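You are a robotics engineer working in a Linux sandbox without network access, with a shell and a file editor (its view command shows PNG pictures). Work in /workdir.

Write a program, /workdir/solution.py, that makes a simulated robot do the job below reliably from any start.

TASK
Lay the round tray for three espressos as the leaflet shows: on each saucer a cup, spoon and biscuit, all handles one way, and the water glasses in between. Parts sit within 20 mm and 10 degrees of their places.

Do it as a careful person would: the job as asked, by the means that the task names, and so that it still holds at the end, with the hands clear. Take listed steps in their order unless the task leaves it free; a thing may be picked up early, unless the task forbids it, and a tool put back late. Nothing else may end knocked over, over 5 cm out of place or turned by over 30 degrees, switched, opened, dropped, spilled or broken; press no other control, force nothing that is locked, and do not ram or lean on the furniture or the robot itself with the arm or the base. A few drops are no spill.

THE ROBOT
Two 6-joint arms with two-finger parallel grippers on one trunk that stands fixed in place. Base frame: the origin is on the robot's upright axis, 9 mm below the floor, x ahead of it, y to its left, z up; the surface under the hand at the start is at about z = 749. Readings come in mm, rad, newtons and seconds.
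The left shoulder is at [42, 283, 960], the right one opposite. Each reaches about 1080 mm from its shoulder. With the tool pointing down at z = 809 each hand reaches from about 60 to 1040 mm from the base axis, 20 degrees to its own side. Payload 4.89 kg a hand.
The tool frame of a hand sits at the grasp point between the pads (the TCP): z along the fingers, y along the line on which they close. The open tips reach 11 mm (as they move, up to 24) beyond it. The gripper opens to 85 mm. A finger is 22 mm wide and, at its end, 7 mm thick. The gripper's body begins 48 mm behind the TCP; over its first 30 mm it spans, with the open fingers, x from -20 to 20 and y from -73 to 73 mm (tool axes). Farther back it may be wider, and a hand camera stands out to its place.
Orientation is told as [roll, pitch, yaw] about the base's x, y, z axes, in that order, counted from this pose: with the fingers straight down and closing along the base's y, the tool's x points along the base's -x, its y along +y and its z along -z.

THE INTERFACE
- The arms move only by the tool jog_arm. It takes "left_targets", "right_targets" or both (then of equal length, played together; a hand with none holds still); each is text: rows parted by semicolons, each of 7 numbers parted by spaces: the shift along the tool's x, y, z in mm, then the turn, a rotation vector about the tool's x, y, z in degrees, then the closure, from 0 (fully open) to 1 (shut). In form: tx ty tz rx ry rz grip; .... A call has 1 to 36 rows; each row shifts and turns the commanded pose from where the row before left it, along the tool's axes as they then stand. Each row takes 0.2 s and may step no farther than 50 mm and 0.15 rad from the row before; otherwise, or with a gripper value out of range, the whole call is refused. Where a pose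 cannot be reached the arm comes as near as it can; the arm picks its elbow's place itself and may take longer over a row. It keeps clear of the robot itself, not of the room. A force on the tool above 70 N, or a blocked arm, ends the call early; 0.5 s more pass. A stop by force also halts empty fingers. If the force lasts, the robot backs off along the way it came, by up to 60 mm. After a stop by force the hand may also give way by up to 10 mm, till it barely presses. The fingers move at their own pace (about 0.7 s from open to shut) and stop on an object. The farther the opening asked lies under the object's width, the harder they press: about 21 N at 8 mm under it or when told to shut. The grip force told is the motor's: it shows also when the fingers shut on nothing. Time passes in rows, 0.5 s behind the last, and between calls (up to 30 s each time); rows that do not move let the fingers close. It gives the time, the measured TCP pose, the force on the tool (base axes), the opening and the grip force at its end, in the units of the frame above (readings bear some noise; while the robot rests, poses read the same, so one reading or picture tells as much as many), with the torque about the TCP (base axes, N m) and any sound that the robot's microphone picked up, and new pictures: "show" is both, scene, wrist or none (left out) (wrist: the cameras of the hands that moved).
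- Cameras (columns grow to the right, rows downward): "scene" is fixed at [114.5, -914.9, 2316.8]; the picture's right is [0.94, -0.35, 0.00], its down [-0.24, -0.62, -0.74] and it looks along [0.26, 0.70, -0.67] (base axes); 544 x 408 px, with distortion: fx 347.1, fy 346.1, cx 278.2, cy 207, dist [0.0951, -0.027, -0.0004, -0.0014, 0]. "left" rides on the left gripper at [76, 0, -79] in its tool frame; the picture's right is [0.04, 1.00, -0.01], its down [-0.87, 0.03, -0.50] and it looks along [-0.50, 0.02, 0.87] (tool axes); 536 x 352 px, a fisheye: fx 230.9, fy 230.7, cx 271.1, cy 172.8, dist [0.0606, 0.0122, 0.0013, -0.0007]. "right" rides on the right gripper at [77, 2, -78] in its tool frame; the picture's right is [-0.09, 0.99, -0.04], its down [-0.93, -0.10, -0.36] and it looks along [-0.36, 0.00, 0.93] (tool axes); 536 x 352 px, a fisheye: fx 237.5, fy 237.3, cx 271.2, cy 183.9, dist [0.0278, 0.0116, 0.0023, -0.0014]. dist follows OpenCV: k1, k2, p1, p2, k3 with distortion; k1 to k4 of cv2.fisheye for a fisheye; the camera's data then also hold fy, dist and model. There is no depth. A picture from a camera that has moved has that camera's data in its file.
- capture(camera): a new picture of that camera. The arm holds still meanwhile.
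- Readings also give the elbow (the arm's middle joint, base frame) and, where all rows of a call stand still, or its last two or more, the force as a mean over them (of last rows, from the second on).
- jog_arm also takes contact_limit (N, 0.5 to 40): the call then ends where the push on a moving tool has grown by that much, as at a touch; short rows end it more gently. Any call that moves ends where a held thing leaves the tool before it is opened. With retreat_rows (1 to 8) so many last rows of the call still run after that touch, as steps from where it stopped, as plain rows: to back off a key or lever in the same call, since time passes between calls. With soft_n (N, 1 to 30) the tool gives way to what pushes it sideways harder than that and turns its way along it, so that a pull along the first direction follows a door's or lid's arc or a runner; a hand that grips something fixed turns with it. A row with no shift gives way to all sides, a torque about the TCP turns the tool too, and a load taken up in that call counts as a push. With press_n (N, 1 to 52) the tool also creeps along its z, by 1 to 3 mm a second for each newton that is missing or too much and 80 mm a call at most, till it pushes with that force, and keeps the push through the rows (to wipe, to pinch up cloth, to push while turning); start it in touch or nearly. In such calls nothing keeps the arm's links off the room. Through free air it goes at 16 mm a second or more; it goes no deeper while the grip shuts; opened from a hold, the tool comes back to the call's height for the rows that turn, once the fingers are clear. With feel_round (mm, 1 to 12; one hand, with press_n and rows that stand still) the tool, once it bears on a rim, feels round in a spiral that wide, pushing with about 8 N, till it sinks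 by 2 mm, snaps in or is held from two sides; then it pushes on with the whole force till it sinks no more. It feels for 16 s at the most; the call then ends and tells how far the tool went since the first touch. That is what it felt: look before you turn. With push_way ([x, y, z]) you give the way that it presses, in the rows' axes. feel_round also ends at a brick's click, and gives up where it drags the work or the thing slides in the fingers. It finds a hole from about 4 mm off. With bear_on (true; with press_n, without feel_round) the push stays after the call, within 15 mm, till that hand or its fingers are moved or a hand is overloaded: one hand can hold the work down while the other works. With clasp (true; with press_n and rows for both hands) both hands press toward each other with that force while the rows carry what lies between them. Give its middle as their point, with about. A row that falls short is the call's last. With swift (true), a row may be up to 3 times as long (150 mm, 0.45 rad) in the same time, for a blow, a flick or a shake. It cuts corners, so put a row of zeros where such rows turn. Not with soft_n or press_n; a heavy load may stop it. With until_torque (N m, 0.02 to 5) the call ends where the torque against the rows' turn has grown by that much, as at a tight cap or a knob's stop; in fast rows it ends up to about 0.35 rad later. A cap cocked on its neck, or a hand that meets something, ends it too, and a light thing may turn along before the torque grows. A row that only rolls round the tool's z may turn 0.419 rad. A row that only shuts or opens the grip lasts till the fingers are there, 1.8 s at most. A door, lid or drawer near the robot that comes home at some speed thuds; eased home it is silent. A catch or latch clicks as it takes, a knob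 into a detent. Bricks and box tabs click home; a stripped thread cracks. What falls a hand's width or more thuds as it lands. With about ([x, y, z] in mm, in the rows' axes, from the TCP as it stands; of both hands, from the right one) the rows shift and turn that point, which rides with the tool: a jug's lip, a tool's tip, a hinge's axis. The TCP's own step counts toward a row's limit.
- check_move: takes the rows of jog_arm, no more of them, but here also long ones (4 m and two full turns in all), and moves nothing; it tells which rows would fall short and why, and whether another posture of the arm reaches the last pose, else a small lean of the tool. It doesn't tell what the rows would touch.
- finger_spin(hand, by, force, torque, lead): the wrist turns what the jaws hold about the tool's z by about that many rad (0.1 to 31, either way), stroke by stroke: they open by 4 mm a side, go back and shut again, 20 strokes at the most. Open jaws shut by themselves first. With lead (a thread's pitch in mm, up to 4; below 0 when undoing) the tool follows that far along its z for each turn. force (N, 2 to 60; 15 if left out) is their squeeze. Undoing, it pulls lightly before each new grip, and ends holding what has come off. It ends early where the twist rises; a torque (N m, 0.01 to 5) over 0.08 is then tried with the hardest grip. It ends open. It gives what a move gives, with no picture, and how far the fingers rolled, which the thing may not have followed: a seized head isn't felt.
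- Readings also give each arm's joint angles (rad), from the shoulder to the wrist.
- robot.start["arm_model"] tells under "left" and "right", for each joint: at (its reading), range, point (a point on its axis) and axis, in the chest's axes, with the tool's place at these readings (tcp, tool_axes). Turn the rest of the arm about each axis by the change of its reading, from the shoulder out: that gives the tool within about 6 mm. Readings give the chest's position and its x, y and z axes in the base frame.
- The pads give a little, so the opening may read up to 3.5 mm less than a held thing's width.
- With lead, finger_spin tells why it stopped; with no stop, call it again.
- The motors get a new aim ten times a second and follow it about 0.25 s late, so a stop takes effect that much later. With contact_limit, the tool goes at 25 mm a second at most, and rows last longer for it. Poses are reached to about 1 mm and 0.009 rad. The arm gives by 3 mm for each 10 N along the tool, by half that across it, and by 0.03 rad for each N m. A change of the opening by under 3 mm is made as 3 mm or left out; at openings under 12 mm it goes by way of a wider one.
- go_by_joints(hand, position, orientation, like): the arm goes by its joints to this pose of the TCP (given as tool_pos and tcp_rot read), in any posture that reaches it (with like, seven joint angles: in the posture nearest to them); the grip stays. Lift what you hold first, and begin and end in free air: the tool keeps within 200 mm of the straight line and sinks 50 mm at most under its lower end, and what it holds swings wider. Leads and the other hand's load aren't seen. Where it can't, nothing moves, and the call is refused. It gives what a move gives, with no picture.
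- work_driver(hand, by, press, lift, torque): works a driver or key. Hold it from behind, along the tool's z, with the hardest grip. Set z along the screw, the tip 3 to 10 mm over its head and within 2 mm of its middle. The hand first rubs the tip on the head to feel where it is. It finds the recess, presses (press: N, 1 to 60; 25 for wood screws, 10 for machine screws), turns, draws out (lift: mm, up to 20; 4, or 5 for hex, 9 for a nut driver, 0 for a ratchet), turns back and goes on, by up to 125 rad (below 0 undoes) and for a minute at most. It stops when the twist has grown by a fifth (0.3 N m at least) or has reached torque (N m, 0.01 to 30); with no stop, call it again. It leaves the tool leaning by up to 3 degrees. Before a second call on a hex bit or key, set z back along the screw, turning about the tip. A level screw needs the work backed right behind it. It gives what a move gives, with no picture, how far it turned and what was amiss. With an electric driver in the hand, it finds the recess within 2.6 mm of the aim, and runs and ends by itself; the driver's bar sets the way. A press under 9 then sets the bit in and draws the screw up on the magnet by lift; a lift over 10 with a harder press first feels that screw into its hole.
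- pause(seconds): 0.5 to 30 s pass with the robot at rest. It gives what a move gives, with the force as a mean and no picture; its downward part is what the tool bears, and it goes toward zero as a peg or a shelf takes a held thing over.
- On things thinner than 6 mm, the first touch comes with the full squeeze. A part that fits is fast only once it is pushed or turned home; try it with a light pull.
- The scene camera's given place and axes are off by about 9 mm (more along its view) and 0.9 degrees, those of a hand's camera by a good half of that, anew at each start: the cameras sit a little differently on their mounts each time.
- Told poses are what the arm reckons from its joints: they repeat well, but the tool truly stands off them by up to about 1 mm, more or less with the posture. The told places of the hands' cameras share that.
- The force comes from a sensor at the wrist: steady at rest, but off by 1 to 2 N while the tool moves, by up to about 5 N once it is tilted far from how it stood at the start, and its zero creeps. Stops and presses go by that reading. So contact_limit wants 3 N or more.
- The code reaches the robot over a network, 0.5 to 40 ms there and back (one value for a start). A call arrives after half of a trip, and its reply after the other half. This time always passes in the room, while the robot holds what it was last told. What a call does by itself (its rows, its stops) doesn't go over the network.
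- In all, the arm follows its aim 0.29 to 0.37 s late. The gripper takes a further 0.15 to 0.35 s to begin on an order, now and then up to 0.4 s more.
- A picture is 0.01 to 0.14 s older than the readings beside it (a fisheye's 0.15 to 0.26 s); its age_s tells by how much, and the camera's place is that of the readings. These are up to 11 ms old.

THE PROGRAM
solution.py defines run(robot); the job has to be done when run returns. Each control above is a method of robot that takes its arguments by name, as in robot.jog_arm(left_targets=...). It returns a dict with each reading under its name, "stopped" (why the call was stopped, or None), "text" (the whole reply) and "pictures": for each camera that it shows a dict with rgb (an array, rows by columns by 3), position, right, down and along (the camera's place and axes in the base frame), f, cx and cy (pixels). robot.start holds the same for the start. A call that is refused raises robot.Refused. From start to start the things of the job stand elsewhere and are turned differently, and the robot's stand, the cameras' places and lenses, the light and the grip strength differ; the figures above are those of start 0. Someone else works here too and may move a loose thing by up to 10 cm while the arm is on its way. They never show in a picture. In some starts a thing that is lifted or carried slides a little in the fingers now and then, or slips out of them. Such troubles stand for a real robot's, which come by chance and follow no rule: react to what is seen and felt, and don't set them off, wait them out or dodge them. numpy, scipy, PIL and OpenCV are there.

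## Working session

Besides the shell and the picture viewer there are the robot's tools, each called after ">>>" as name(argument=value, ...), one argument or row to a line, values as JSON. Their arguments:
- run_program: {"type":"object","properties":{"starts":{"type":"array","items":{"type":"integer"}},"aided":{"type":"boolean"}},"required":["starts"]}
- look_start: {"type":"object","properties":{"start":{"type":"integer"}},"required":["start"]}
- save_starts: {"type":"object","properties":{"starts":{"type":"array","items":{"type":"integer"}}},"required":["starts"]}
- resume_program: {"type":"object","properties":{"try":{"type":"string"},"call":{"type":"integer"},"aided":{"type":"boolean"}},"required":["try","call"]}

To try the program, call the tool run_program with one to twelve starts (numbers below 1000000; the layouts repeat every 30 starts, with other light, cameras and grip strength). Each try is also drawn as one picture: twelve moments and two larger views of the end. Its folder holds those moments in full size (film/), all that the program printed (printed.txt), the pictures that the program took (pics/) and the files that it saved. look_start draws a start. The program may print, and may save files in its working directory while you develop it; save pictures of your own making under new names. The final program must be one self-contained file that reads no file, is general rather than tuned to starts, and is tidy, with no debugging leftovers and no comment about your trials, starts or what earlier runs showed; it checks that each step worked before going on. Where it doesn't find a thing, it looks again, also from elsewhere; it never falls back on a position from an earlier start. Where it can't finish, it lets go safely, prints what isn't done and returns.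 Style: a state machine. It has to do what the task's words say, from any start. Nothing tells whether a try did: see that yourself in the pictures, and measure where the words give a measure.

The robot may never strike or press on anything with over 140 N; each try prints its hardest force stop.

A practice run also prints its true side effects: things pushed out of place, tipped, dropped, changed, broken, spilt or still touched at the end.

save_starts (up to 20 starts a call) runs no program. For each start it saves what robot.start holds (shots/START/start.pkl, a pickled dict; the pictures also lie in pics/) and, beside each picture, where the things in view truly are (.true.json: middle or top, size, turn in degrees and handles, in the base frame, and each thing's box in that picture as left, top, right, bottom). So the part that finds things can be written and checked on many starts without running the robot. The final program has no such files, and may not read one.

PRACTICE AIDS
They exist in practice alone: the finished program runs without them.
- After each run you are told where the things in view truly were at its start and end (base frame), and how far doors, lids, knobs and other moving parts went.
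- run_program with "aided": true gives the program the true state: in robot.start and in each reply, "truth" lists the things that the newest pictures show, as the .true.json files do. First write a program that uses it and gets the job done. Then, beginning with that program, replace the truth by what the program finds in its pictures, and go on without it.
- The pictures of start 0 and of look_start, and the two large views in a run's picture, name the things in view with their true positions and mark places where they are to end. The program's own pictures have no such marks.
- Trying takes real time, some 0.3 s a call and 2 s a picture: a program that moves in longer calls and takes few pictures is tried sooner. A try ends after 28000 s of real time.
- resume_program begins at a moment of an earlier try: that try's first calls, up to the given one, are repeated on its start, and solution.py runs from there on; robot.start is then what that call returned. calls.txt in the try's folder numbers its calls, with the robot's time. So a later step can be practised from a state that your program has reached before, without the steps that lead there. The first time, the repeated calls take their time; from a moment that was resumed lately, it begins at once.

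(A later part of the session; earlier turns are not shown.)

```bash
cd /workdir && cat src/60_things.py src/65_finder.py
```

```text
def oval(half_x, half_y, height, count, middle=0.0):
    """Points on a level ellipse, each followed by its outward normal."""
    spokes = heading((np.arange(count) + 0.5) * 2 * np.pi / count)
    normals = spokes * [half_y, half_x, 0]
    return np.hstack([spokes * [half_x, half_y, 0] + [middle, 0, height], normals / length(normals)[:, None]])


def both_sides(points, normal):
    """Points with their outward normal, and their mirror images."""
    edge = np.hstack([points, np.tile(normal, (len(points), 1))])
    return np.vstack([edge, edge * np.tile(1 - 2 * np.abs(normal), 2)])


def hole(outline):
    return outline * [1, 1, 1, -1, -1, -1]


def closed(image, size):
    """An image with its valleys filled where they are narrower than so many pixels."""
    return cv2.morphologyEx(image, cv2.MORPH_CLOSE, cv2.getStructuringElement(cv2.MORPH_ELLIPSE, (size, size)))


class Thing:
    """A part, or a place for one. Its position is the middle of its foot; measures are nominal.

    symmetry: in how many turns about the upright it looks the same. apart: how near two can be.
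    EDGES, sure, leeway: the pieces of its outline, how well they must match for it to count as seen,
    and how much less will do where it is expected.
    TINT, contrast: the mix of log colours that falls outward across them, and what is a faint fall.
    heights: how far above the table its foot may be. sweep: the step in which its yaw is tried.
    rivals: the turns in which it looks almost the same.
    POSTS: upright cylinders that cover it, as (x, y, top, radius, slope of a hollow top).
    pinch, bite, shifts: the point that the fingers take, how far their tips go beyond it, and how
    far along the thing it may be moved. width, room: its width there, and the extra opening.
    azimuths, tilts, crosses: the hand's allowed turn about the upright, about the line on which
    the fingers close, and across that line, in degrees.
    slide: how far the fingers come in along themselves. span, sag: how far it stands out and hangs
    down when carried. drop: how high above its place it is let go. snug: how far off, in mm and
    degrees, it is laid once more.
    """

    symmetry, tall, apart, leeway, contrast, heights, sweep, rivals = 1, False, 40, 0.1, 0.04, (0, 5, 10, 16), 0, [0]
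    bite, shifts, crosses, slide, sag, drop, snug = 0.0, [0], [0], 0.0, 0.0, 0.5, (9, 6.5)

    def __init__(self, position, yaw, size, pitch=0.0):
        self.position, self.yaw, self.size, self.pitch = np.array(position, float), yaw, size, pitch
        # As last seen: its margin, how well its outline matched, and the share of that in sight.
        self.match, self.likeness, self.in_sight = 0.0, 0.0, 0.0

    def at(self, points):
        return self.position + self.size * np.asarray(points, float) @ yawed(self.yaw).T

    @classmethod
    def tint(cls, rgb):
        return cv2.GaussianBlur(np.log(rgb + 12) @ np.float32(cls.TINT), (0, 0), 0.6)

    def margin(self, finder, fits):
        """Above zero if it is there, given how well each piece of its outline matches."""
        return fits.mean() - self.sure

    def posts(self):
        posts = np.array(self.POSTS, float)
        return np.column_stack([self.at(posts[:, :3]), self.size * posts[:, 3], posts[:, 4]])

    def in_the_way(self):
        """Those of its posts that the hand which takes it has to keep off."""
        return np.zeros((0, 5))

    def distance(self, other):
        return length((self.position - other.position)[:2])

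    def angle(self, other):
        return np.degrees(abs(wrap(self.yaw - other.yaw, 2 * np.pi / self.symmetry)))

    def clashes(self, other):
        """Whether the two cannot both be there."""
        return (type(other) is type(self) or self.tall and other.tall) and self.distance(other) < self.apart

    @property
    def grip_width(self):
        return self.size * self.width

    @property
    def opening(self):
        return self.grip_width + self.room

    def grasps(self):
        """Tool poses in its own frame, and how awkward each is."""
        *angles, shift = combinations(self.azimuths, self.tilts, self.crosses, [0, 180], self.shifts)
        azimuth, tilt, cross, flip = np.radians(angles)
        axes = Rotation.from_euler("ZXY", np.column_stack([azimuth, cross, -tilt])).as_matrix()
        axes = axes @ yawed(flip) @ TOOL_DOWN
        tips = self.size * (self.pinch + np.outer(shift, [1, 0, self.pitch])) + self.bite * axes[:, :, 2]
        if not self.bite:
            # A flat thing is taken by the lower corner of the tips.
            tips += heading(azimuth) * (7 * np.tanh(3 * tilt))[:, None] + np.outer(11 * np.sin(tilt), UP)
        awkward = tilt ** 2 + 4 * (cross - cross.mean()) ** 2 + 0.01 * np.abs(shift)
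        return tips - tip_depth(self.grip_width) * axes[:, :, 2], axes, awkward


class Tray(Thing):
    EDGES, sure, TINT, heights = [oval(TRAY_RADIUS, TRAY_RADIUS, TRAY_RIM, 120)], 0.55, (-0.5, -0.5, 0), [0]
    POSTS = [(0, 0, 26, TRAY_RADIUS, 1.15), (0, 0, TRAY_FLOOR, TRAY_RADIUS, 0), (0, 0, 0, 3000, 0)]


class Saucer(Thing):
    name, symmetry = "saucer", 48
    EDGES, sure, TINT, heights = [oval(63, 63, 15, 72)], 0.5, (0, 0, 1), (3, 10)
    SLOPE = 0.19
    POSTS = [(0, 0, 18, 63, SLOPE)]
    pinch, bite, width, room = (0, -57.5, 20.5), 11.3, 6, 12
    azimuths, tilts, crosses = [0], [0], [48]
    slide, span, sag, drop = 30.0, 63, 42, 4.0


class Spoon(Thing):
    name, apart, on_saucer, facing = "spoon", 12, (40.5, -3, 16.5), 89.5
    EDGES = [oval(14.5, 9.7, 5.5, 20, middle=34), both_sides(np.linspace((-47, 4.2, 4), (17, 2.4, 4), 22), (0, 1, 0))]
    sure, leeway, TINT, contrast, heights, sweep = 0.69, 0.25, (1.5, 0, -0.5), 0.15, (2, 9, 16, 23), 5
    POSTS = [(34, 0, 9, 13, 0)] + [(x, 0, 9, 4, 0) for x in range(-46, 20, 8)]
    pinch, shifts, width, room = (0, 0, -1), [0, -11, -22, -33], 6.5, 12
    azimuths, tilts, crosses = [0, 180], [15, 22, 30, 38], range(-24, 25, 4)
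    span = 50

    @classmethod
    def tint(cls, rgb):
        """Steel may be lighter or darker than what it lies on: take how much small things stand out either way."""
        light = super().tint(rgb)
        return closed(np.tanh(2 * (closed(light, 27) + closed(-light, 7))), 5)

    def margin(self, finder, fits):
        """Unlike other thin lines, it has a bowl that is dark all round a glint, and its handle comes to an end."""
        rings = np.array([oval(14.5 * share, 9.7 * share, 5, 20, 34)[:, :3] for share in np.linspace(0.05, 1, 11)])
        ends = np.array([[(x, 0, 4) for x in range(first, first + 10, 2)] for first in (-62, -46)])
        rings, ends = (self.at(points + self.pitch * points[..., :1] * UP) for points in (rings, ends))
        light = np.log([view.sample(rings)[0][..., :2].mean(-1) + 12 for view in finder.views])
        glint = np.median(light[:, :6].max((1, 2)) - np.percentile(light[:, 5:].min(1), 90, axis=1))
        ending = np.mean([np.diff(finder.sample(view, ends)[0].mean(1)) for view in finder.views])
        return fits @ [0.6, 0.4] + 0.4 * np.clip(glint, 0, 0.6) + 0.3 * np.clip(ending, 0, 0.5) - self.sure

    def clashes(self, other):
        bowls = length(self.at([34, 0, 0]) - other.at([34, 0, 0]))
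        return isinstance(other, Spoon) and (bowls < self.apart or self.distance(other) < 30 and self.angle(other) > 165)


class Biscuit(Thing):
    name, symmetry, apart, on_saucer, facing = "biscuit", 2, 28, (-45.5, 0, 16), 90
    EDGES = [both_sides(np.linspace((-19, 18.3, 4), (19, 18.3, 4), 14), (0, 1, 0)),
             both_sides(np.linspace((22, -16, 4), (22, 16, 4), 12), (1, 0, 0))]
    sure, TINT, contrast, heights, sweep, rivals = 0.45, (1.5, -1.5, 0), 0.08, (4, 12, 20), 7.5, [0, 90]
    POSTS = [(0, 0, 9, 19, 0)] + [(x, y, 8, 9, 0) for x in (-14, 14) for y in (-11, 0, 11)]
    pinch, width, room = (0, 0, -0.5), 44, 12
    azimuths, tilts = [90, 270], range(20, 51, 5)
    span, snug = 29, (15, 8.5)

    def margin(self, finder, fits):
        """Its wrapper is redder than what lies round it, on every side."""
        outline = np.vstack(self.EDGES)
        rings = self.at([outline[:, :3] + away * outline[:, 3:] for away in (-3, 6)])
        inside, outside = np.median([finder.sample(view, rings)[0] for view in finder.views], 0)
        return min(fits.mean() - self.sure, np.percentile(inside, 65) - np.percentile(outside, 75) - 0.2)


class Cup(Thing):
    name, tall, on_saucer, facing = "cup", True, (0, 0, 10.7), -90
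    EDGES, sure, TINT = [hole(oval(25.5, 25.5, 55, 48)), oval(29, 29, 55, 48)], 0.53, (0, 0, 1)
    HANDLE = np.array([(36.6 + 9.8 * np.cos(angle), 0, 35.5 + 11.8 * np.sin(angle)) for angle in np.linspace(-1.75, 1.9, 24)])
    HANDLE_RADIUS = 2.56
    POSTS = [(0, 0, 55, 30, 0), (33, 0, 51, 6, 0), (40, 0, 51, 6, 0), (47, 0, 50, 6, 0)]
    pinch, bite, width, room = (0, 0, 46), 10, 58, 12
    azimuths, tilts = range(0, 360, 10), range(0, 61, 5)
    span = 45

    def margin(self, finder, fits):
        """The rim's outer edge counts less, as it is lost against white."""
        return fits @ [0.75, 0.25] - self.sure

    def in_the_way(self):
        return self.posts()[1:]


class Glass(Thing):
    name, tall, symmetry = "glass", True, 48
    EDGES, sure, TINT = [hole(oval(24.7, 24.7, 72, 48)), oval(27.1, 27.1, 72, 48)], 0.48, (-0.5, -0.5, 0)
    POSTS = [(0, 0, 75, 27, 0)]
    pinch, bite, width, room = (0, 0, 64), 10, 53, 14
    azimuths, tilts = [0], range(0, 61, 5)
    span = 27


def lying_outline(heights, radii, foot, tipping):
    """The sides, the mouth and the base of a round vessel on its side, each a little outside its edge."""
    levels, spokes = np.linspace(1, heights[-1] - 2, 20), heading(np.pi + np.linspace(-1, 1, 14))
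    side = foot + np.column_stack([0 * levels, np.interp(levels, heights, radii) + 1.5, levels]) @ tipping.T
    ends = [np.hstack([foot + (radii[end] * spokes + (heights[end] + 1.5 * way) * UP) @ tipping.T, np.tile([way, 0, 0], (14, 1))])
            for end, way in ((-1, 1), (0, -1))]
    return [both_sides(side, (0, 1, 0)), *ends]


class Fallen(Thing):
    """A cup or glass on its side, its mouth toward its own x; with a pitch, a place to stand it up.

    FOOT, TIPPING: where the middle of its base has come to, and how it is turned from upright.
    """

    tall, apart, contrast, heights, sweep, rivals = True, 45, 0.15, (1, 9), 8, [0, 180]
    bite, room, azimuths, tilts, span, sag, drop = 6, 22, [0], range(-45, 46, 5), 45, 28, -4.0

    @classmethod
    def tint(cls, rgb):
        """It may have the colour of what it lies on: take how strong the edges are."""
        strength = length(np.hypot(*slopes(np.log(rgb + 12), 0.7)))
        return closed(np.tanh(strength / (0.02 + 2 * np.median(strength))), 7)

    def grasps(self):
        offsets, frames, awkward = super().grasps()
        if self.pitch:
            return (offsets - self.size * np.array(self.FOOT)) @ self.TIPPING, self.TIPPING.T @ frames, awkward
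        return offsets, frames, awkward


class FallenCup(Fallen):
    name, upright, FOOT, TIPPING = "fallen cup", Cup, (-27, 0, 22), turn([0, np.radians(78), 0])
    EDGES, sure = lying_outline([0, 7, 18, 35, 55], [17, 21, 25, 28, 29], FOOT, TIPPING), 0.3
    POSTS = [(-14, 0, 52, 27, 0), (14, 0, 62, 31, 0), (8, 0, 15, 44, 0)]
    pinch, width = (0, 0, 28), 56


class FallenGlass(Fallen):
    name, upright, FOOT, TIPPING = "fallen glass", Glass, (-37, 0, 24.5), turn([0, np.radians(88), 0])
    EDGES, sure = lying_outline([0, 13, 74], [20, 24.7, 27], FOOT, TIPPING), 0.3
    POSTS = [(-22, 0, 50, 26, 0), (0, 0, 52, 26, 0), (22, 0, 54, 30, 0)]
    pinch, width = (-3, 0, 25.5), 51


ORDER = (Saucer, Spoon, Biscuit, Cup, Glass)


def agreement(across, along, faint):
    """Near 1 where the tint falls clearly across an edge and stays the same along it."""
    return across / (np.hypot(across, 2 * along) + faint)


class Finder:
    """Finds things of one kind by matching their outline to the edges in some views."""

    STEP = 1.3

    def __init__(self, kind, size, views, cups=()):
        self.kind, self.size, self.views = kind, size, views
        self.outline = np.vstack(kind.EDGES)
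        self.tints, self.clears = {}, {}
        for view in views:
            self.tints[view], self.clears[view] = kind.tint(view.rgb), view.clear.copy()
            for cup in cups:
                body = cup.at(np.vstack([oval(30, 30, 55, 24), oval(24, 24, 10, 24)])[:, :3])
                cv2.fillConvexPoly(self.clears[view], cv2.convexHull(view.project(body).astype(np.int32)), 0)

    def sample(self, view, points):
        """The tint at a grid of points, and which of them are in plain sight."""
        pixels = view.project(points).astype(np.float32)
        return (cv2.remap(self.tints[view], pixels, None, cv2.INTER_CUBIC),
                cv2.remap(self.clears[view], pixels, None, cv2.INTER_NEAREST))

    def edge(self, view, points, normals, tangents):
        """The tint's fall across an edge and along it, and which of its points are in plain sight."""
        tints, clears = zip(*(self.sample(view, points + 1.1 * way) for way in (-normals, normals, -tangents, tangents)))
        return tints[0] - tints[1], tints[2] - tints[3], clears[0] * clears[1]

    def edges(self, poses):
        """The same for the outline in poses (x, y, z, yaw, pitch); indexed by view, pose and point."""
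        turns = yawed(poses[:, 3]).transpose(0, 2, 1)
        points, normals = poses[:, None, :3] + self.size * self.outline[:, :3] @ turns, self.outline[:, 3:] @ turns
        points[..., 2] += np.outer(poses[:, 4], self.size * self.outline[:, 0])
        return np.stack([self.edge(view, points, normals, np.cross(UP, normals)) for view in self.views], 1)

    def refine(self, thing):
        """The best match near a thing's pose."""
        kind, depth = self.kind, len(self.views) > 1
        steps = [1, 1, 3 * depth, np.radians(kind.sweep) / 2.7, 0.05 * (depth and kind is Spoon)]
        moves = np.column_stack(combinations(*[[0, -step, step] if step else [0] for step in steps]))
        pose = np.array([*thing.position, thing.yaw, thing.pitch])
        weights = self.edges(pose[None])[2]
        around = np.pad(level_grid(np.zeros(3), 6, 6, 1.2).reshape(-1, 3), ((0, 0), (0, 2)))
        for changes in [around] + [scale * moves for scale in (2, 1, 1, 0.5, 0.5, 0.25, 0.25, 0.12)]:
            poses = pose + changes
            across, along, _ = self.edges(poses)
            sharpness = (weights * across / np.sqrt(np.hypot(across, along) + 0.05)).mean((0, 2))
            pose = poses[np.argmax(sharpness - 0.3 * poses[:, 4] ** 2)]
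        across, along, _ = self.edges(pose[None])
        firsts = np.cumsum([0] + [len(edge) for edge in kind.EDGES[:-1]])
        fit, seen, whole = (np.add.reduceat(values.sum((0, 1)), firsts) for values in
                            (weights * agreement(across, along, kind.contrast), weights, np.ones_like(weights)))
        found = kind(pose[:3], pose[3], self.size, pose[4])
        found.likeness, found.in_sight = (fit / (seen + 1)).mean(), (seen / whole).min()
        found.match = found.margin(self, fit / (seen + 1))
        return found

    def measure(self, thing):
        """The same, trying each of the turns in which it looks almost alike."""
        rivals = [self.kind(thing.position, thing.yaw + angle, self.size, thing.pitch) for angle in np.radians(thing.rivals)]
        return max(map(self.refine, rivals), key=lambda found: found.likeness)

    def handle_yaw(self, cup, expected=None):
        """The way in which a cup's handle points; it may be lighter or darker than what is behind it."""
        yaws = np.radians(np.arange(0, 360, 1.0))
        points = cup.position + self.size * Cup.HANDLE @ yawed(yaws).transpose(0, 2, 1)
        score = 0 if expected is None else 0.12 * (np.abs(wrap(yaws - expected)) < 0.4)
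        for view in self.views:
            rays = unit(points - view.position)
            normals = np.cross(unit(np.gradient(points, axis=1)), rays)
            both = 1
            for side in (unit(normals), -unit(normals)):
                across, along, clear = self.edge(view, points + self.size * Cup.HANDLE_RADIUS * side, side, np.cross(rays, side))
                weights = clear * length(normals)
                both = both * (dot(weights, np.abs(agreement(across, along, 0.012))) + 1) / (weights.sum(1) + 3)
            score = score + np.sqrt(both) / len(self.views)
        return yaws[score.argmax()]

    def falls(self, grid):
        """The way in which the tint falls at the points of a level grid, as a mean over the views."""
        field, count = 0, 0
        for view in self.views:
            tint, clear = self.sample(view, grid)
            slope = np.array(slopes(tint, 0.6))
            field, count = field - slope * clear / (np.hypot(*slope) + 0.5 * self.kind.contrast), count + clear
        return field / np.maximum(count, 0.6 * len(self.views))

    def search(self, centre, radius):
        """The things round a point on the table, the surest first."""
        kind, points = self.kind, self.size * self.outline[:, :3]
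        half = int(length(points[:, :2]).max() / self.STEP) + 1
        grid = level_grid(centre, radius + half * self.STEP, radius + half * self.STEP, self.STEP)
        best, poses = np.zeros(grid.shape[:2], np.float32), np.zeros((*grid.shape[:2], 2))
        levels = (points[:, 2] - points[:, 2].min()) // 13
        layers = [levels == level for level in np.unique(levels)]
        for height in kind.heights:
            fields = [self.falls(grid + (height + points[layer, 2].mean()) * UP) for layer in layers]
            for yaw in np.radians(np.arange(0, 360 / kind.symmetry, kind.sweep or 360)):
                cells = np.round(points @ yawed(yaw).T / self.STEP).astype(int) + half
                normals, score = np.vstack([edge[:, 3:] / len(edge) for edge in kind.EDGES]) @ yawed(yaw).T, 0
                for layer, field in zip(layers, fields):
                    kernel = np.zeros((2 * half + 1, 2 * half + 1, 3), np.float32)
                    np.add.at(kernel, (cells[layer, 0], cells[layer, 1]), normals[layer])
                    score = score + sum(cv2.filter2D(field[axis], -1, kernel[..., axis]) for axis in (0, 1))
                poses[score > best] = height, yaw
                best = np.maximum(best, score)
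        best[length(grid - centre) > radius] = 0
        found = []
        for _ in range(40):
            cell = np.unravel_index(best.argmax(), best.shape)
            rough = kind(grid[cell] + poses[cell][0] * UP, poses[cell][1], self.size)
            if len(found) < 7 and rough.margin(self, np.full(len(kind.EDGES), best[cell] / len(kind.EDGES) + 0.15)) > -0.12:
                found.append(self.measure(rough))
            best[length(grid - grid[cell]) < 12] = 0
        return sorted((thing for thing in found if thing.match > 0 and thing.in_sight > 0.55), key=lambda thing: -thing.match)
```

```bash
cd /workdir && cat src/70_plan.py src/80_table.py
```

```text
Plan = namedtuple("Plan", "cost hand thing place pick put")


def gaps(middles, radii, posts):
    """For each pose and post, the least gap between the post and the pose's balls."""
    least = np.full((len(middles), len(posts)), np.inf)
    low, high = middles.min(0) - radii[:, None], middles.max(0) + radii[:, None]
    for index, (x, y, top, radius, slope) in enumerate(posts):
        near = (low[:, 2] < top + 30) & (np.maximum(low[:, :2] - [x, y], [x, y] - high[:, :2]).max(1) < radius + 30)
        if near.any():
            points = middles[:, near]
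            aside = np.hypot(points[..., 0] - x, points[..., 1] - y) - radius
            above = points[..., 2] - top - slope * np.minimum(aside, 0)
            gap = np.hypot(np.maximum(aside, 0), np.maximum(above, 0)) + np.minimum(np.maximum(aside, above), 0)
            least[:, index] = (gap - radii[near]).min(1)
    return least


class Planner:
    """Chooses the hand and the grasp that move one thing among the others."""

    DETOUR = 1.5

    def __init__(self, hands, table, thing, failed):
        self.hands, self.table, self.thing, self.failed = hands, table, thing, failed
        self.posts = table.posts(without=thing)
        self.rated = {}

    def rate(self, hand, thing):
        """For each grasp of a thing where it stands: its cost and the tool's pose."""
        offsets, frames, awkward = thing.grasps()
        turns = self.table.lean(thing) @ yawed(thing.yaw + np.arange(thing.symmetry) * 2 * np.pi / thing.symmetry)
        positions, axes = thing.position + offsets @ turns.transpose(0, 2, 1), turns[:, None] @ frames
        slack, roll, out, _ = hand.arm.solve(positions, axes)
        cost = (awkward + 0.3 * np.maximum(1 - slack / 30, 0) ** 2 + 0.004 * roll ** 2
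                + 1.5 * np.maximum(-dot(axes[..., 2], out), 0) ** 2)
        for position, frame in self.failed:
            cost += 0.6 * ((length(positions - position) < 8) & (axes[..., 2] @ frame[:, 2] > 0.98))
        able = hand.arm.reaches(positions, axes) & hand.arm.reaches(positions + 30 * UP, axes)
        cost[~able] = np.inf
        if able.any():
            posts = np.concatenate([self.posts, thing.in_the_way()])
            stages = [(thing.slide, thing.opening), (0, thing.opening if thing.slide else thing.grip_width)]
            gap = np.min([gaps(*hand.bulk((positions - back * axes[..., 2])[able], axes[able], opening), posts)
                          for back, opening in stages], 0)
            gap[:, posts[:, 2] > self.table.height + 45] -= 3
            if not thing.bite:
                # The tips stay above the wide things that a flat one lies on.
                wide = posts[:, 3] > 50
                rise = np.clip(0.3 - gap[:, wide].min(1), 0, 9)
                gap[:, wide] += rise[:, None]
                positions[able] += np.outer(rise, UP)
                cost[able] += 0.15 * rise
            tight = np.maximum(1 - gap / 10, 0) ** 2 + np.maximum(-gap, 0)
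            cost[able] += np.where(gap.min(1) > -2, tight.sum(1), np.inf)
        best = cost.argmin(0), np.arange(len(offsets))
        return cost[best], positions[best], axes[best]

    def rating(self, hand, thing):
        if (hand, thing) not in self.rated:
            self.rated[hand, thing] = self.rate(hand, thing)
        return self.rated[hand, thing]

    def direct(self, thing, place):
        """The best way from one pose to another in a single grasp; it costs infinity if there is none."""
        plan = Plan(np.inf, None, thing, place, None, None)
        for hand in self.hands:
            pick_cost, *picks = self.rating(hand, thing)
            if np.isfinite(pick_cost).any():
                put_cost, *puts = self.rating(hand, place)
                cost = pick_cost + put_cost
                best = cost.argmin()
                if cost[best] < plan.cost:
                    plan = Plan(cost[best], hand, thing, place, [pose[best] for pose in picks], [pose[best] for pose in puts])
        return plan

    def stops(self):
        """Free poses in which a cup or glass can stand for a while."""
        thing, stops = self.thing, []
        others = self.posts[self.posts[:, 3] < 50]
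        for place in self.table.vacated + (self.table.places(Glass) if isinstance(thing, Cup) else []):
            for yaw in np.radians(np.arange(0, 360 / thing.symmetry, 60)):
                stop = type(thing)(place.position, yaw, thing.size)
                own = stop.posts()[:, None]
                if stop.distance(thing) > 30 and (length(own[..., :2] - others[:, :2]) > own[..., 3] + others[:, 3] + 2).all():
                    stops.append(stop)
        return stops

    def to(self, place):
        """The first move on the way to a place, with the cost of the whole way."""
        plan = self.direct(self.thing, place)
        for stop in self.stops() if self.thing.tall and plan.cost > self.DETOUR + 0.5 else ():
            first = self.direct(self.thing, stop)
            cost = first.cost + self.DETOUR + self.direct(stop, place).cost
            if cost < plan.cost:
                plan = first._replace(cost=cost)
        return plan

    def aside(self):
        """The best move out of the way."""
        return cheapest(self.direct(self.thing, stop) for stop in self.stops())


def cheapest(plans):
    return min(plans, key=lambda plan: plan.cost, default=Plan(np.inf, *[None] * 5))


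class Table:
    """What is known of the tray, the parts and their places."""

    # The leaflet's plan: bearings about the tray's middle from the back, far places first.
    SAUCER_RING, SAUCER_BEARINGS = 92.0, np.radians([0, 120, -120])
    GLASS_RING, GLASS_BEARINGS = 121.0, np.radians([60, -60, 180])
    # How far from the middle of the views things are seen well, and at all.
    NEAR, FAR = 100.0, 165.0
    # The likeness under which a part is plainly not where it was.
    FAINT = 0.28

    def __init__(self, rim, radius, facing):
        self.size = radius / TRAY_RADIUS
        self.tray = Tray(rim - self.size * TRAY_RIM * UP, facing, self.size)
        self.height = self.tray.position[2]
        self.things, self.rails, self.vacated, self.missed = [], [], [], []

    def all_of(self, kind):
        """The parts of a kind, the surest first."""
        return sorted((thing for thing in self.things if isinstance(thing, kind)), key=lambda thing: -thing.match)

    def nearest(self, place, within=np.inf):
        """The part of the place's kind that is nearest to it, or None."""
        near = [thing for thing in self.all_of(type(place)) if thing.distance(place) < within]
        return min(near, key=place.distance, default=None)

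    def is_filled(self, place, distance, angle):
        thing = self.nearest(place, distance)
        return thing is not None and thing.angle(place) < angle

    def is_ready(self, place):
        """Whether a place has its saucer, if it needs one, and nothing lies where a cup or glass would stand."""
        if place.tall and any(isinstance(thing, (Spoon, Biscuit)) and thing.distance(place) < 24 for thing in self.things):
            return False
        return isinstance(place, (Saucer, Glass)) or any(saucer.distance(place) < 55 for saucer in self.all_of(Saucer))

    def on_tray(self, thing):
        return thing.distance(self.tray) < self.size * TRAY_RADIUS

    def spare_for(self, place):
        """The parts that could go to a place: the one that is almost there, or those not yet laid."""
        kind = type(place)
        if self.nearest(place, 60):
            return [self.nearest(place)]
        laid = {self.nearest(other, 30) for other in self.places(kind)} - {None}
        spare = [thing for thing in self.all_of(kind)
                 if thing not in laid and sum(map(thing.clashes, self.missed)) < 3][:COVERS - len(laid)]
        return [thing for thing in spare if self.on_tray(thing)] or spare

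    def tall_beside(self, poses, within):
        """The other cup or glass that is nearest to any of these poses, or None."""
        distances = {thing: min(map(thing.distance, poses)) for thing in self.things if thing.tall and thing not in poses}
        return min((thing for thing in distances if distances[thing] < within), key=distances.get, default=None)

    def take(self, thing):
        self.things.remove(thing)
        self.rails.clear()
        if thing.bite and not self.on_tray(thing) and all(thing.distance(spot) > 20 for spot in self.vacated):
            self.vacated.append(thing)

    def note_rail(self, hand, spoon):
        """If the tips have stopped on a rail under a spoon, keep them off that spot from now on."""
        lowest = (hand.position + np.concatenate(gripper_parts(hand.opening)) @ hand.axes.T)[:, 2].min()
        if self.on_tray(spoon) or lowest < self.height + BOARD_TOP + 4:
            return False
        middle = hand.position + hand.axes @ [-8 * np.sign(hand.axes[2, 0]), 0, tip_depth(hand.opening)]
        self.rails += [[*(middle + aside * hand.axes[:, 1])[:2], lowest + 2, 7, 0] for aside in (-12, 0, 12)]
        return True

    def places(self, kind):
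        tray = self.tray
        if kind is Glass:
            return [Glass(point, 0, self.size) for point in tray.at(self.GLASS_RING * heading(self.GLASS_BEARINGS) + TRAY_FLOOR * UP)]
        saucers = [Saucer(point, 0, self.size) for point in tray.at(self.SAUCER_RING * heading(self.SAUCER_BEARINGS) + TRAY_FLOOR * UP)]
        if kind is Saucer:
            return saucers
        places = []
        for saucer in saucers:
            saucer.position[:2] = (self.nearest(saucer, 30) or saucer).position[:2]
            position = saucer.position + tray.at(kind.on_saucer) - tray.position
            places.append(kind(position, tray.yaw + np.radians(kind.facing), self.size))
        return places

    def lean(self, thing):
        """How a flat thing is tilted by the saucer that it lies on, if there is one."""
        for saucer in self.all_of(Saucer):
            if not thing.bite and 25 < thing.distance(saucer) < 58:
                return turn(Saucer.SLOPE * unit(np.cross(thing.position - saucer.position, UP)))
        return np.eye(3)

    def posts(self, without=None):
        return np.vstack([thing.posts() for thing in [self.tray] + self.things if thing is not without] + self.rails)

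    def finder(self, kind, views):
        return Finder(kind, self.size, views, () if kind.tall else self.all_of(Cup))

    def update(self, views, point, afresh):
        """Take in what some views show round a point; with afresh, look for parts even if none is missing."""
        spot = Thing([*point[:2], self.height], 0, self.size)
        if spot.distance(self.tray) < 140:
            for tray in self.finder(Tray, views).search(self.tray.position, 120)[:1]:
                if tray.distance(self.tray) > 10:
                    self.tray.position[:2] = tray.position[:2]
        for kind in reversed(ORDER):
            finder = self.finder(kind, views)
            for thing in self.all_of(kind):
                if thing.distance(spot) < (self.FAR if kind.tall else self.NEAR):
                    self.follow(thing, finder, thing.distance(spot) < self.NEAR)
            if afresh or kind.tall or len(self.all_of(kind)) < COVERS:
                for found in filter(self.is_new, finder.search(spot.position, self.FAR)):
                    self.add(found, views)

    def follow(self, thing, finder, near):
        """Measure a known part again, or forget it if it is plainly not there."""
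        found = finder.measure(thing)
        if found.in_sight > 0.6 and (near or found.likeness < self.FAINT):
            self.things.remove(thing)
            if near and thing.sweep:
                turned = finder.search(np.append(thing.position[:2], self.height), 15)
                found = max([found, *filter(self.is_new, turned)], key=lambda rival: rival.likeness)
            if near and found.match > -thing.leeway:
                self.add(found, finder.views, thing.yaw)

    def is_new(self, found):
        return not any(found.clashes(thing) for thing in self.things)

    def add(self, thing, views, expected_yaw=None):
        if isinstance(thing, Cup):
            thing.yaw = Finder(Cup, self.size, views, [thing]).handle_yaw(thing, expected_yaw)
        self.things.append(thing)

    def is_unchanged(self, thing, view):
        """Whether a view shows a part, and the tall ones round it, where they were."""
        for other in self.things:
            if other is thing or other.tall and other.distance(thing) < 130:
                found = self.finder(type(other), [view]).refine(other)
                if found.in_sight > 0.6 and (found.likeness < self.FAINT or other is thing and found.distance(other) > 6):
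                    return False
        return True
```

```bash
cd /workdir && cat src/90_job.py; cat build.sh; cat src/dev_log.py; cat lg.sh
```

```text
class Job:
    """The state machine: each state is a method that returns the next one."""

    TRIES, TROUBLES = 10, 25
    # How far a part may be off, in mm and degrees: to be left alone once it is laid, and by the task.
    LOOSE, ALLOWED = (15, 8.5), (20, 10)
    # Where to look for parts, from the tray's middle.
    BOARDS = [(-10, 340, 0), (130, 340, 0), (-30, -330, 0), (80, -310, 0), (190, -310, 0)]
    EVERYWHERE = [(x, y, 0) for x in (-120, 30, 180) for y in range(-480, 481, 160)]

    def __init__(self, robot):
        self.robot = robot
        self.hands = [Hand(robot, side) for side in ("left", "right")]
        self.hand = self.hands[0]
        self.rim = self.table = self.slot = self.place = self.plan = None
        self.tries, self.laid, self.doubts, self.troubles = Counter(), Counter(), Counter(), 0
        self.spots, self.failed_grasps = [], []
        self.loaded = self.reviewed = False

    def run(self):
        state = self.find_tray
        while state:
            try:
                state = state()
            except (Trouble, self.robot.Refused) as trouble:
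                print(f"{state.__name__}: {trouble}")
                self.troubles += 1
                state = self.recover if self.troubles < self.TROUBLES + 4 else None
        self.report()

    # States

    def find_tray(self):
        self.tries[Tray] += 1
        hand = self.use(self.hands[(self.tries[Tray] + 1) % 2])
        around = np.array([800.0, 0.0, 765.0])
        for ahead, aside, distance in [(0, 80, 470), (-100, 200, 520), (80, -60, 520)]:
            self.rim = dark_disc(hand.look(around + [ahead, -aside, 0] * hand.arm.mirror, distance, roll=0), around)
            if self.rim:
                return self.measure_tray
        raise Trouble("the tray is not in sight")

    def measure_tray(self):
        """Both cameras learn their mounts from the tray's rim; a touch tells its height."""
        (rim, radius), views, fits = self.rim, [], []
        for hand in sorted(self.hands, key=lambda hand: length(hand.arm.base - rim)):
            inward = self.use(hand).arm.mirror[1]
            own = [hand.look(rim - [0, 40 * inward, 0], distance, (forward, left * inward), roll, aside)
                   for distance, forward, left, roll, aside in RIM_VIEWS]
            if not fits:
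                _, rim, radius = calibrate(own, rim, radius, 20)
                depth = (TRAY_RIM - TRAY_FLOOR) * radius / TRAY_RADIUS
                rim[2] = hand.touch(rim - [50, 20 * inward, depth]) + depth
            hand.mount, rim, radius = calibrate(own, rim, radius, 0.1)
            fits.append([*rim, radius])
            views += own
        if np.ptp(fits, axis=0).max() > 5:
            raise Trouble("the two cameras disagree about the tray")
        *rim, radius = np.mean(fits, 0)
        self.table = Table(rim, radius, table_heading(views, rim - TRAY_RIM * UP))
        self.spots = list(self.table.tray.at(self.BOARDS + sorted(self.EVERYWHERE, key=lambda spot: spot[1])))
        return self.scan

    def scan(self):
        """Look over the boards, and then elsewhere for as long as a part is missing."""
        self.survey(self.spots.pop(0), afresh=True)
        complete = all(len(self.table.all_of(kind)) >= COVERS for kind in ORDER)
        return self.scan if len(self.spots) > (len(self.EVERYWHERE) if complete else 0) else self.next_place

    def next_place(self):
        """Find the first place, in the leaflet's order, that still wants its part."""
        table = self.table
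        for kind in ORDER:
            for index, place in enumerate(table.places(kind)):
                slot = kind, index
                if table.is_filled(place, *(kind.snug if self.laid[slot] < 2 else self.LOOSE)):
                    self.laid[slot] = 2
                elif self.tries[slot] < self.TRIES and table.is_ready(place):
                    self.slot, self.place = slot, place
                    return self.choose_part
        return self.finish if self.reviewed else self.review

    def choose_part(self):
        spare = self.table.spare_for(self.place)
        if not spare:
            return self.search
        self.spots = []
        self.plan = cheapest(self.planner(thing).direct(thing, self.place) for thing in spare)
        return self.inspect

    def search(self):
        """Look at one more spot for a missing part, the nearest first."""
        if not self.spots:
            self.tries[self.slot] += 4
            self.spots = sorted(self.table.tray.at(self.EVERYWHERE), key=lambda spot: length(spot - self.hand.position))
        self.survey(self.spots.pop(0), afresh=True)
        if not self.spots:
            self.table.missed.clear()
        return self.next_place

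    def inspect(self):
        """Look at the part closely and plan its move, or that of a cup or glass in its way."""
        table = self.table
        self.tries[self.slot] += 1
        self.survey(self.plan.thing.position, self.plan.hand)
        thing = table.nearest(self.plan.thing, 20)
        if thing is None:
            return self.next_place
        self.plan = self.planner(thing).to(self.place)
        if self.plan.cost > 5 and table.is_filled(self.place, *self.LOOSE):
            self.laid[self.slot] = 2
            return self.next_place
        blocker = table.tall_beside([thing, self.place], 130 if np.isinf(self.plan.cost) else 0 if thing.tall else 55)
        if blocker and (np.isinf(self.plan.cost) or table.on_tray(blocker)):
            self.plan = self.planner(blocker).aside()
        if np.isinf(self.plan.cost):
            raise Trouble(f"no grasp brings the {thing.name} to its place")
        return self.reach

    def reach(self):
        _, hand, thing, _, (position, axes), _ = self.plan
        self.use(hand).opening, self.reviewed = thing.opening, False
        entry = position - thing.slide * axes[:, 2]
        hand.move(hand.arm.drawn_in(np.append(entry[:2], self.table.height + HOVER), axes), axes)
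        if self.doubts[self.slot] < 2 and not self.table.is_unchanged(thing, hand.view()):
            self.doubts[self.slot] += 1
            self.survey(thing.position)
            return self.next_place
        hand.move(entry + 20 * UP, axes, 0.6)
        short = hand.feel(entry, axes)
        if thing.slide and short < 4:
            short = hand.feel(position, axes)
        if hand.reading["stopped"]:
            if isinstance(thing, Spoon) and short > 1.2 and self.table.note_rail(hand, thing):
                self.rise()
                return self.next_place
            if length(hand.position - position) > 6:
                raise self.miss(f"the hand met something on its way to the {thing.name}")
            if not thing.slide:
                # The tips come forward as they close.
                hand.move(hand.position + (tip_depth(thing.grip_width) - tip_depth(thing.opening)) * UP, axes)
        return self.grasp

    def grasp(self):
        hand, thing = self.hand, self.plan.thing
        hand.grip(thing.grip_width - SQUEEZE)
        if not hand.holds or abs(hand.width - thing.grip_width) > 6:
            raise self.miss(f"the fingers did not get the {thing.name}")
        self.loaded = True
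        self.table.take(thing)
        return self.carry

    def carry(self):
        _, hand, thing, place, pick, put = self.plan
        posts, (position, axes) = self.table.posts(), put
        held = (place.position - position) @ axes
        for height in max(pick[0][2], position[2]) + thing.sag + np.arange(30, 200, 10):
            ends = [(hand.arm.drawn_in(np.append(point[:2], height), frame), frame) for point, frame in (pick, put)]
            positions, frames = hand.arm.route(*ends, True, 80)
            feet = positions + frames @ held - thing.sag * UP
            if min(gaps(*hand.bulk(positions, frames, hand.width), posts).min(),
                   gaps(feet[:, None], np.zeros(1), posts + [0, 0, 0, thing.size * thing.span, 0]).min()) > 15:
                break
        above = position + 15 * UP + thing.sag * (UP + 0.5 * axes[:, 2] * [1, 1, 0])
        for pose, pace in ((ends[0], 0.4), (ends[1], 0.7), ((above, axes), 0.5)):
            hand.move(*pose, pace, level=True)
            if not hand.holds:
                raise Trouble(f"the {thing.name} slipped out")
        return self.put_down

    def put_down(self):
        _, hand, thing, place, _, (position, axes) = self.plan
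        hand.feel(position + thing.drop * UP, axes, 15 if thing.sag else 4)
        self.let_go()
        self.laid[self.slot] += place is self.place
        self.table.things.append(place)
        return self.check

    def check(self):
        self.survey(self.plan.place.position)
        return self.next_place

    def review(self):
        for saucer in self.table.places(Saucer):
            self.survey(saucer.position)
        self.reviewed = True
        return self.next_place

    def recover(self):
        """Bring a load back, or else set it down; then get clear and look again."""
        hand, plan = self.hand, self.plan
        if self.table is None:
            return self.find_tray if self.tries[Tray] < 4 and self.troubles < 4 else self.finish
        if self.loaded and hand.holds:
            if plan.place is not plan.thing:
                self.plan = plan._replace(place=plan.thing, pick=(hand.position, hand.axes), put=plan.pick)
                return self.carry
            hand.feel(np.append(hand.position[:2], self.table.height), hand.axes)
        spot = hand.position
        self.let_go()
        if self.troubles >= self.TROUBLES:
            return self.finish
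        if plan is None:
            return self.scan if self.spots else self.next_place
        self.survey(spot)
        return self.next_place

    def finish(self):
        for hand in self.hands:
            hand.park()

    # Helpers

    def planner(self, thing):
        return Planner(self.hands, self.table, thing, self.failed_grasps)

    def miss(self, why):
        """Note a failed grasp, so that other grasps and other parts are preferred."""
        self.failed_grasps.append(self.plan.pick)
        self.table.missed.append(self.plan.thing)
        return Trouble(why)

    def use(self, hand):
        """Work with this hand, the other out of its way."""
        for other in self.hands:
            if other is not hand:
                other.park()
        self.hand = hand
        return hand

    def survey(self, point, hand=None, afresh=False):
        """Look at the things round a point from three sides."""
        target, distance = np.append(point[:2], self.table.height + 35), 235
        hand = hand or self.hand
        if target[1] * hand.arm.mirror[1] > 200:
            hand = self.hands[int(target[1] < 0)]
        side = 0.17 if self.use(hand).position[1] < target[1] else -0.17
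        first = hand.look(target, distance, (-0.09, side))
        lower = (target - first.position)[0] / distance + 0.3
        self.table.update([first] + [hand.look(target, distance, lean) for lean in ((lower, 0), (-0.09, -side))], target, afresh)

    def let_go(self):
        hand, self.loaded = self.hand, False
        if self.plan and hand.opening < FULL_OPENING:
            hand.grip(self.plan.thing.opening)
            if self.plan.thing.slide:
                hand.move(hand.position - self.plan.thing.slide * hand.axes[:, 2], hand.axes, 0.2)
        self.rise()

    def rise(self):
        hand, height = self.hand, self.table.height + HOVER
        if hand.position[2] < height - 15:
            hand.move(hand.arm.drawn_in(np.append(hand.position[:2], height), hand.axes), hand.axes)

    def report(self):
        if self.table is None:
            print("Not done: the tray could not be measured, so nothing is laid.")
            return
        for kind in ORDER:
            missing = sum(not self.table.is_filled(place, *self.ALLOWED) for place in self.table.places(kind))
            if missing:
                print(f"Not done: the {kind.name} is missing or out of place at {missing} of its {COVERS} places.")


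def run(robot):
    Job(robot).run()
#!/bin/bash
cd /workdir; cat src/[0-9]*.py "$@" > solution.py; python -m py_compile solution.py


import pickle, traceback, builtins, time
np.set_printoptions(precision=1, suppress=True, linewidth=200)
SHOTS = []
LOG = open('log.txt', 'w')
def print(*a): builtins.print(round(JOB.hand.reading['time']), *a, file=LOG, flush=True)
def conv(t, s):
    for K in ORDER:
        if K.name in t['name']:
            p = np.array(t['centre'][:2] + [t['foot_top_z'][0]]); y = np.radians(t['yaw'])
            if K is Cup: p -= 11 * s * heading(y)
            if K is Spoon: p[2] = t['centre'][2] - 5.5
            if K is Biscuit: p[2] = t['centre'][2] - 4.5
            k = K(p, y, s); k.t = t
            return k
def diff(a, b, yaw):
    return f"{(a.position - b.position) @ yawed(yaw)} {np.degrees(wrap(a.yaw - b.yaw, 2 * np.pi / a.symmetry)) * (a.symmetry < 9):.1f}"
def _view(self):
    r = self.robot.capture(camera=self.side)
    pic = r["pictures"][self.side]
    v = View(pic, self.position, self.axes, min(self.width, FULL_OPENING), self.mount)
    v.truth = r.get('truth')
    v.rec = dict(cam=self.side, pic={**pic, 'rgb': cv2.imencode('.png', pic['rgb'])[1]}, truth=v.truth, pose=(self.position, self.axes),
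                 opening=min(self.width, FULL_OPENING), mount=self.mount, tag='cal', time=self.reading['time'])
    SHOTS.append(v.rec)
    return v
Hand.view = _view
def state_of(table): return [(t.name, t.position.copy(), t.yaw, t.pitch, t.match) for t in table.things]
_jog, _update, _unch, _check, _feel, _grasp = Hand.jog, Table.update, Table.is_unchanged, Job.check, Hand.feel, Job.grasp
def jog(self, steps, **o):
    r = _jog(self, steps, **o)
    if r and (not o or 'as was asked' not in r): print('   STOP', r[:150])
    if 'sound' in self.reading['text']: print('   SOUND', [l for l in self.reading['text'].split('\n') if 'sound' in l])
    return r
def feel(self, p, a, *f):
    r = _feel(self, p, a, *f)
    if self.reading['stopped']: print('   touch', 'put' if JOB.loaded else 'pick', round(r, 1))
    return r
def update(self, views, target, afresh):
    for v in views: v.rec.update(tag='trio', target=target, before=state_of(self), afresh=afresh)
    old, tray = list(self.things), self.tray.position.copy()
    _update(self, views, target, afresh)
    views[0].rec['after'] = state_of(self)
    if length(tray - self.tray.position) > 0: print('   TRAY MOVED', self.tray.position - tray)
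    has = lambda L, t, d: any(type(c) is type(t) and c.distance(t) < d for c in L)
    for t in old:
        if not has(self.things, t, 8): print('   gone', len(SHOTS) - 3, t.name, t.position)
    for t in self.things:
        if not has(old, t, 8) and not afresh: print('   new', len(SHOTS) - 3, t.name, t.position, round(t.match, 2))
    if afresh: print('   have', [len(self.all_of(k)) for k in ORDER])
    if views[-1].truth:
        T = [c for v in views for c in (conv(t, self.size) for t in v.truth) if c]
        for t in self.things:
            if t not in old:
                c = min((c for c in T if type(c) is type(t)), key=t.distance, default=None)
                if c is None or length(c.position - t.position) > 5 or t.symmetry < 9 and c.angle(t) > 3.5:
                    print('   SEEN WRONG', len(SHOTS) - 3, t.name, round(t.match, 2), c and diff(t, c, 0))
def unch(self, thing, view):
    view.rec.update(tag='hover', kind=thing.name, target=thing.position, before=state_of(self))
    r = _unch(self, thing, view)
    if not r: print('   changed', len(SHOTS) - 1, thing.name)
    return r
def grasp(self):
    try: return _grasp(self)
    finally: self.w = round(self.hand.width - self.plan.thing.grip_width, 1)
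def check(self):
    r = _check(self); p = self.plan.place; c = self.table.nearest(p)
    t = min((c for c in (conv(t, p.size) for t in SHOTS[-1]['truth'] or []) if type(c) is type(p)), key=p.distance, default=None)
    print(p.name, self.slot[1] if p is self.place else 'STOPOVER', self.plan.hand.side, 'cost', round(self.plan.cost, 1), 'w', self.w, 'ERR', c and diff(c, p, self.table.tray.yaw), c and round(c.match, 2), *(['true', diff(t, p, self.table.tray.yaw)] if t else []))
    return r
Hand.jog, Table.update, Table.is_unchanged, Job.check, Hand.feel, Job.grasp = jog, update, unch, check, feel, grasp
_let = Job.let_go
def let_go(self):
    p = self.plan and self.plan.place
    if self.loaded and 'truth' in self.robot.start and not p.bite:
        r = self.robot.capture(camera=self.hand.side)
        t = min((c for c in (conv(t, p.size) for t in r['truth']) if type(c) is type(p)), key=p.distance, default=None)
        if t: print('   inhand', p.name, diff(t, p, self.table.tray.yaw), 'tilt', t.t['tilt'], 'tool', 57 * self.hand.axes[:, 2] @ yawed(self.table.tray.yaw)[:, :2])
    return _let(self)
def run(robot):
    global JOB
    JOB = Job(robot)
    try:
        JOB.run()
    except Exception:
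        print(traceback.format_exc())
    t = JOB.table
    print('END cpu', round(time.process_time()), 'heading', t and round(np.degrees(t.tray.yaw), 1))
    pickle.dump(dict(shots=SHOTS, tray=t and (t.tray.position, t.tray.yaw, t.size), mounts={h.side: h.mount for h in JOB.hands}, end=t and state_of(t)), open('shots.pkl', 'wb'))
#!/bin/bash
for f in runs/$1_start${2:-*}/log.txt; do echo "== $f"; grep -v " have \| saucer [0-9]" $f | sed -E 's/ERR.*true//; s/; the commanded.*//; s/stopped in row . //; s/ +/ /g; s/\[ /[/g; s/(\.[0-9])[0-9]+/\1/g' | awk '/inhand/{$1=$2=$3=""; h=$0; next} / cost /{print $0 " |" h; h=""; next} {print}' | sed -E 's/ +/ /g'; done
```

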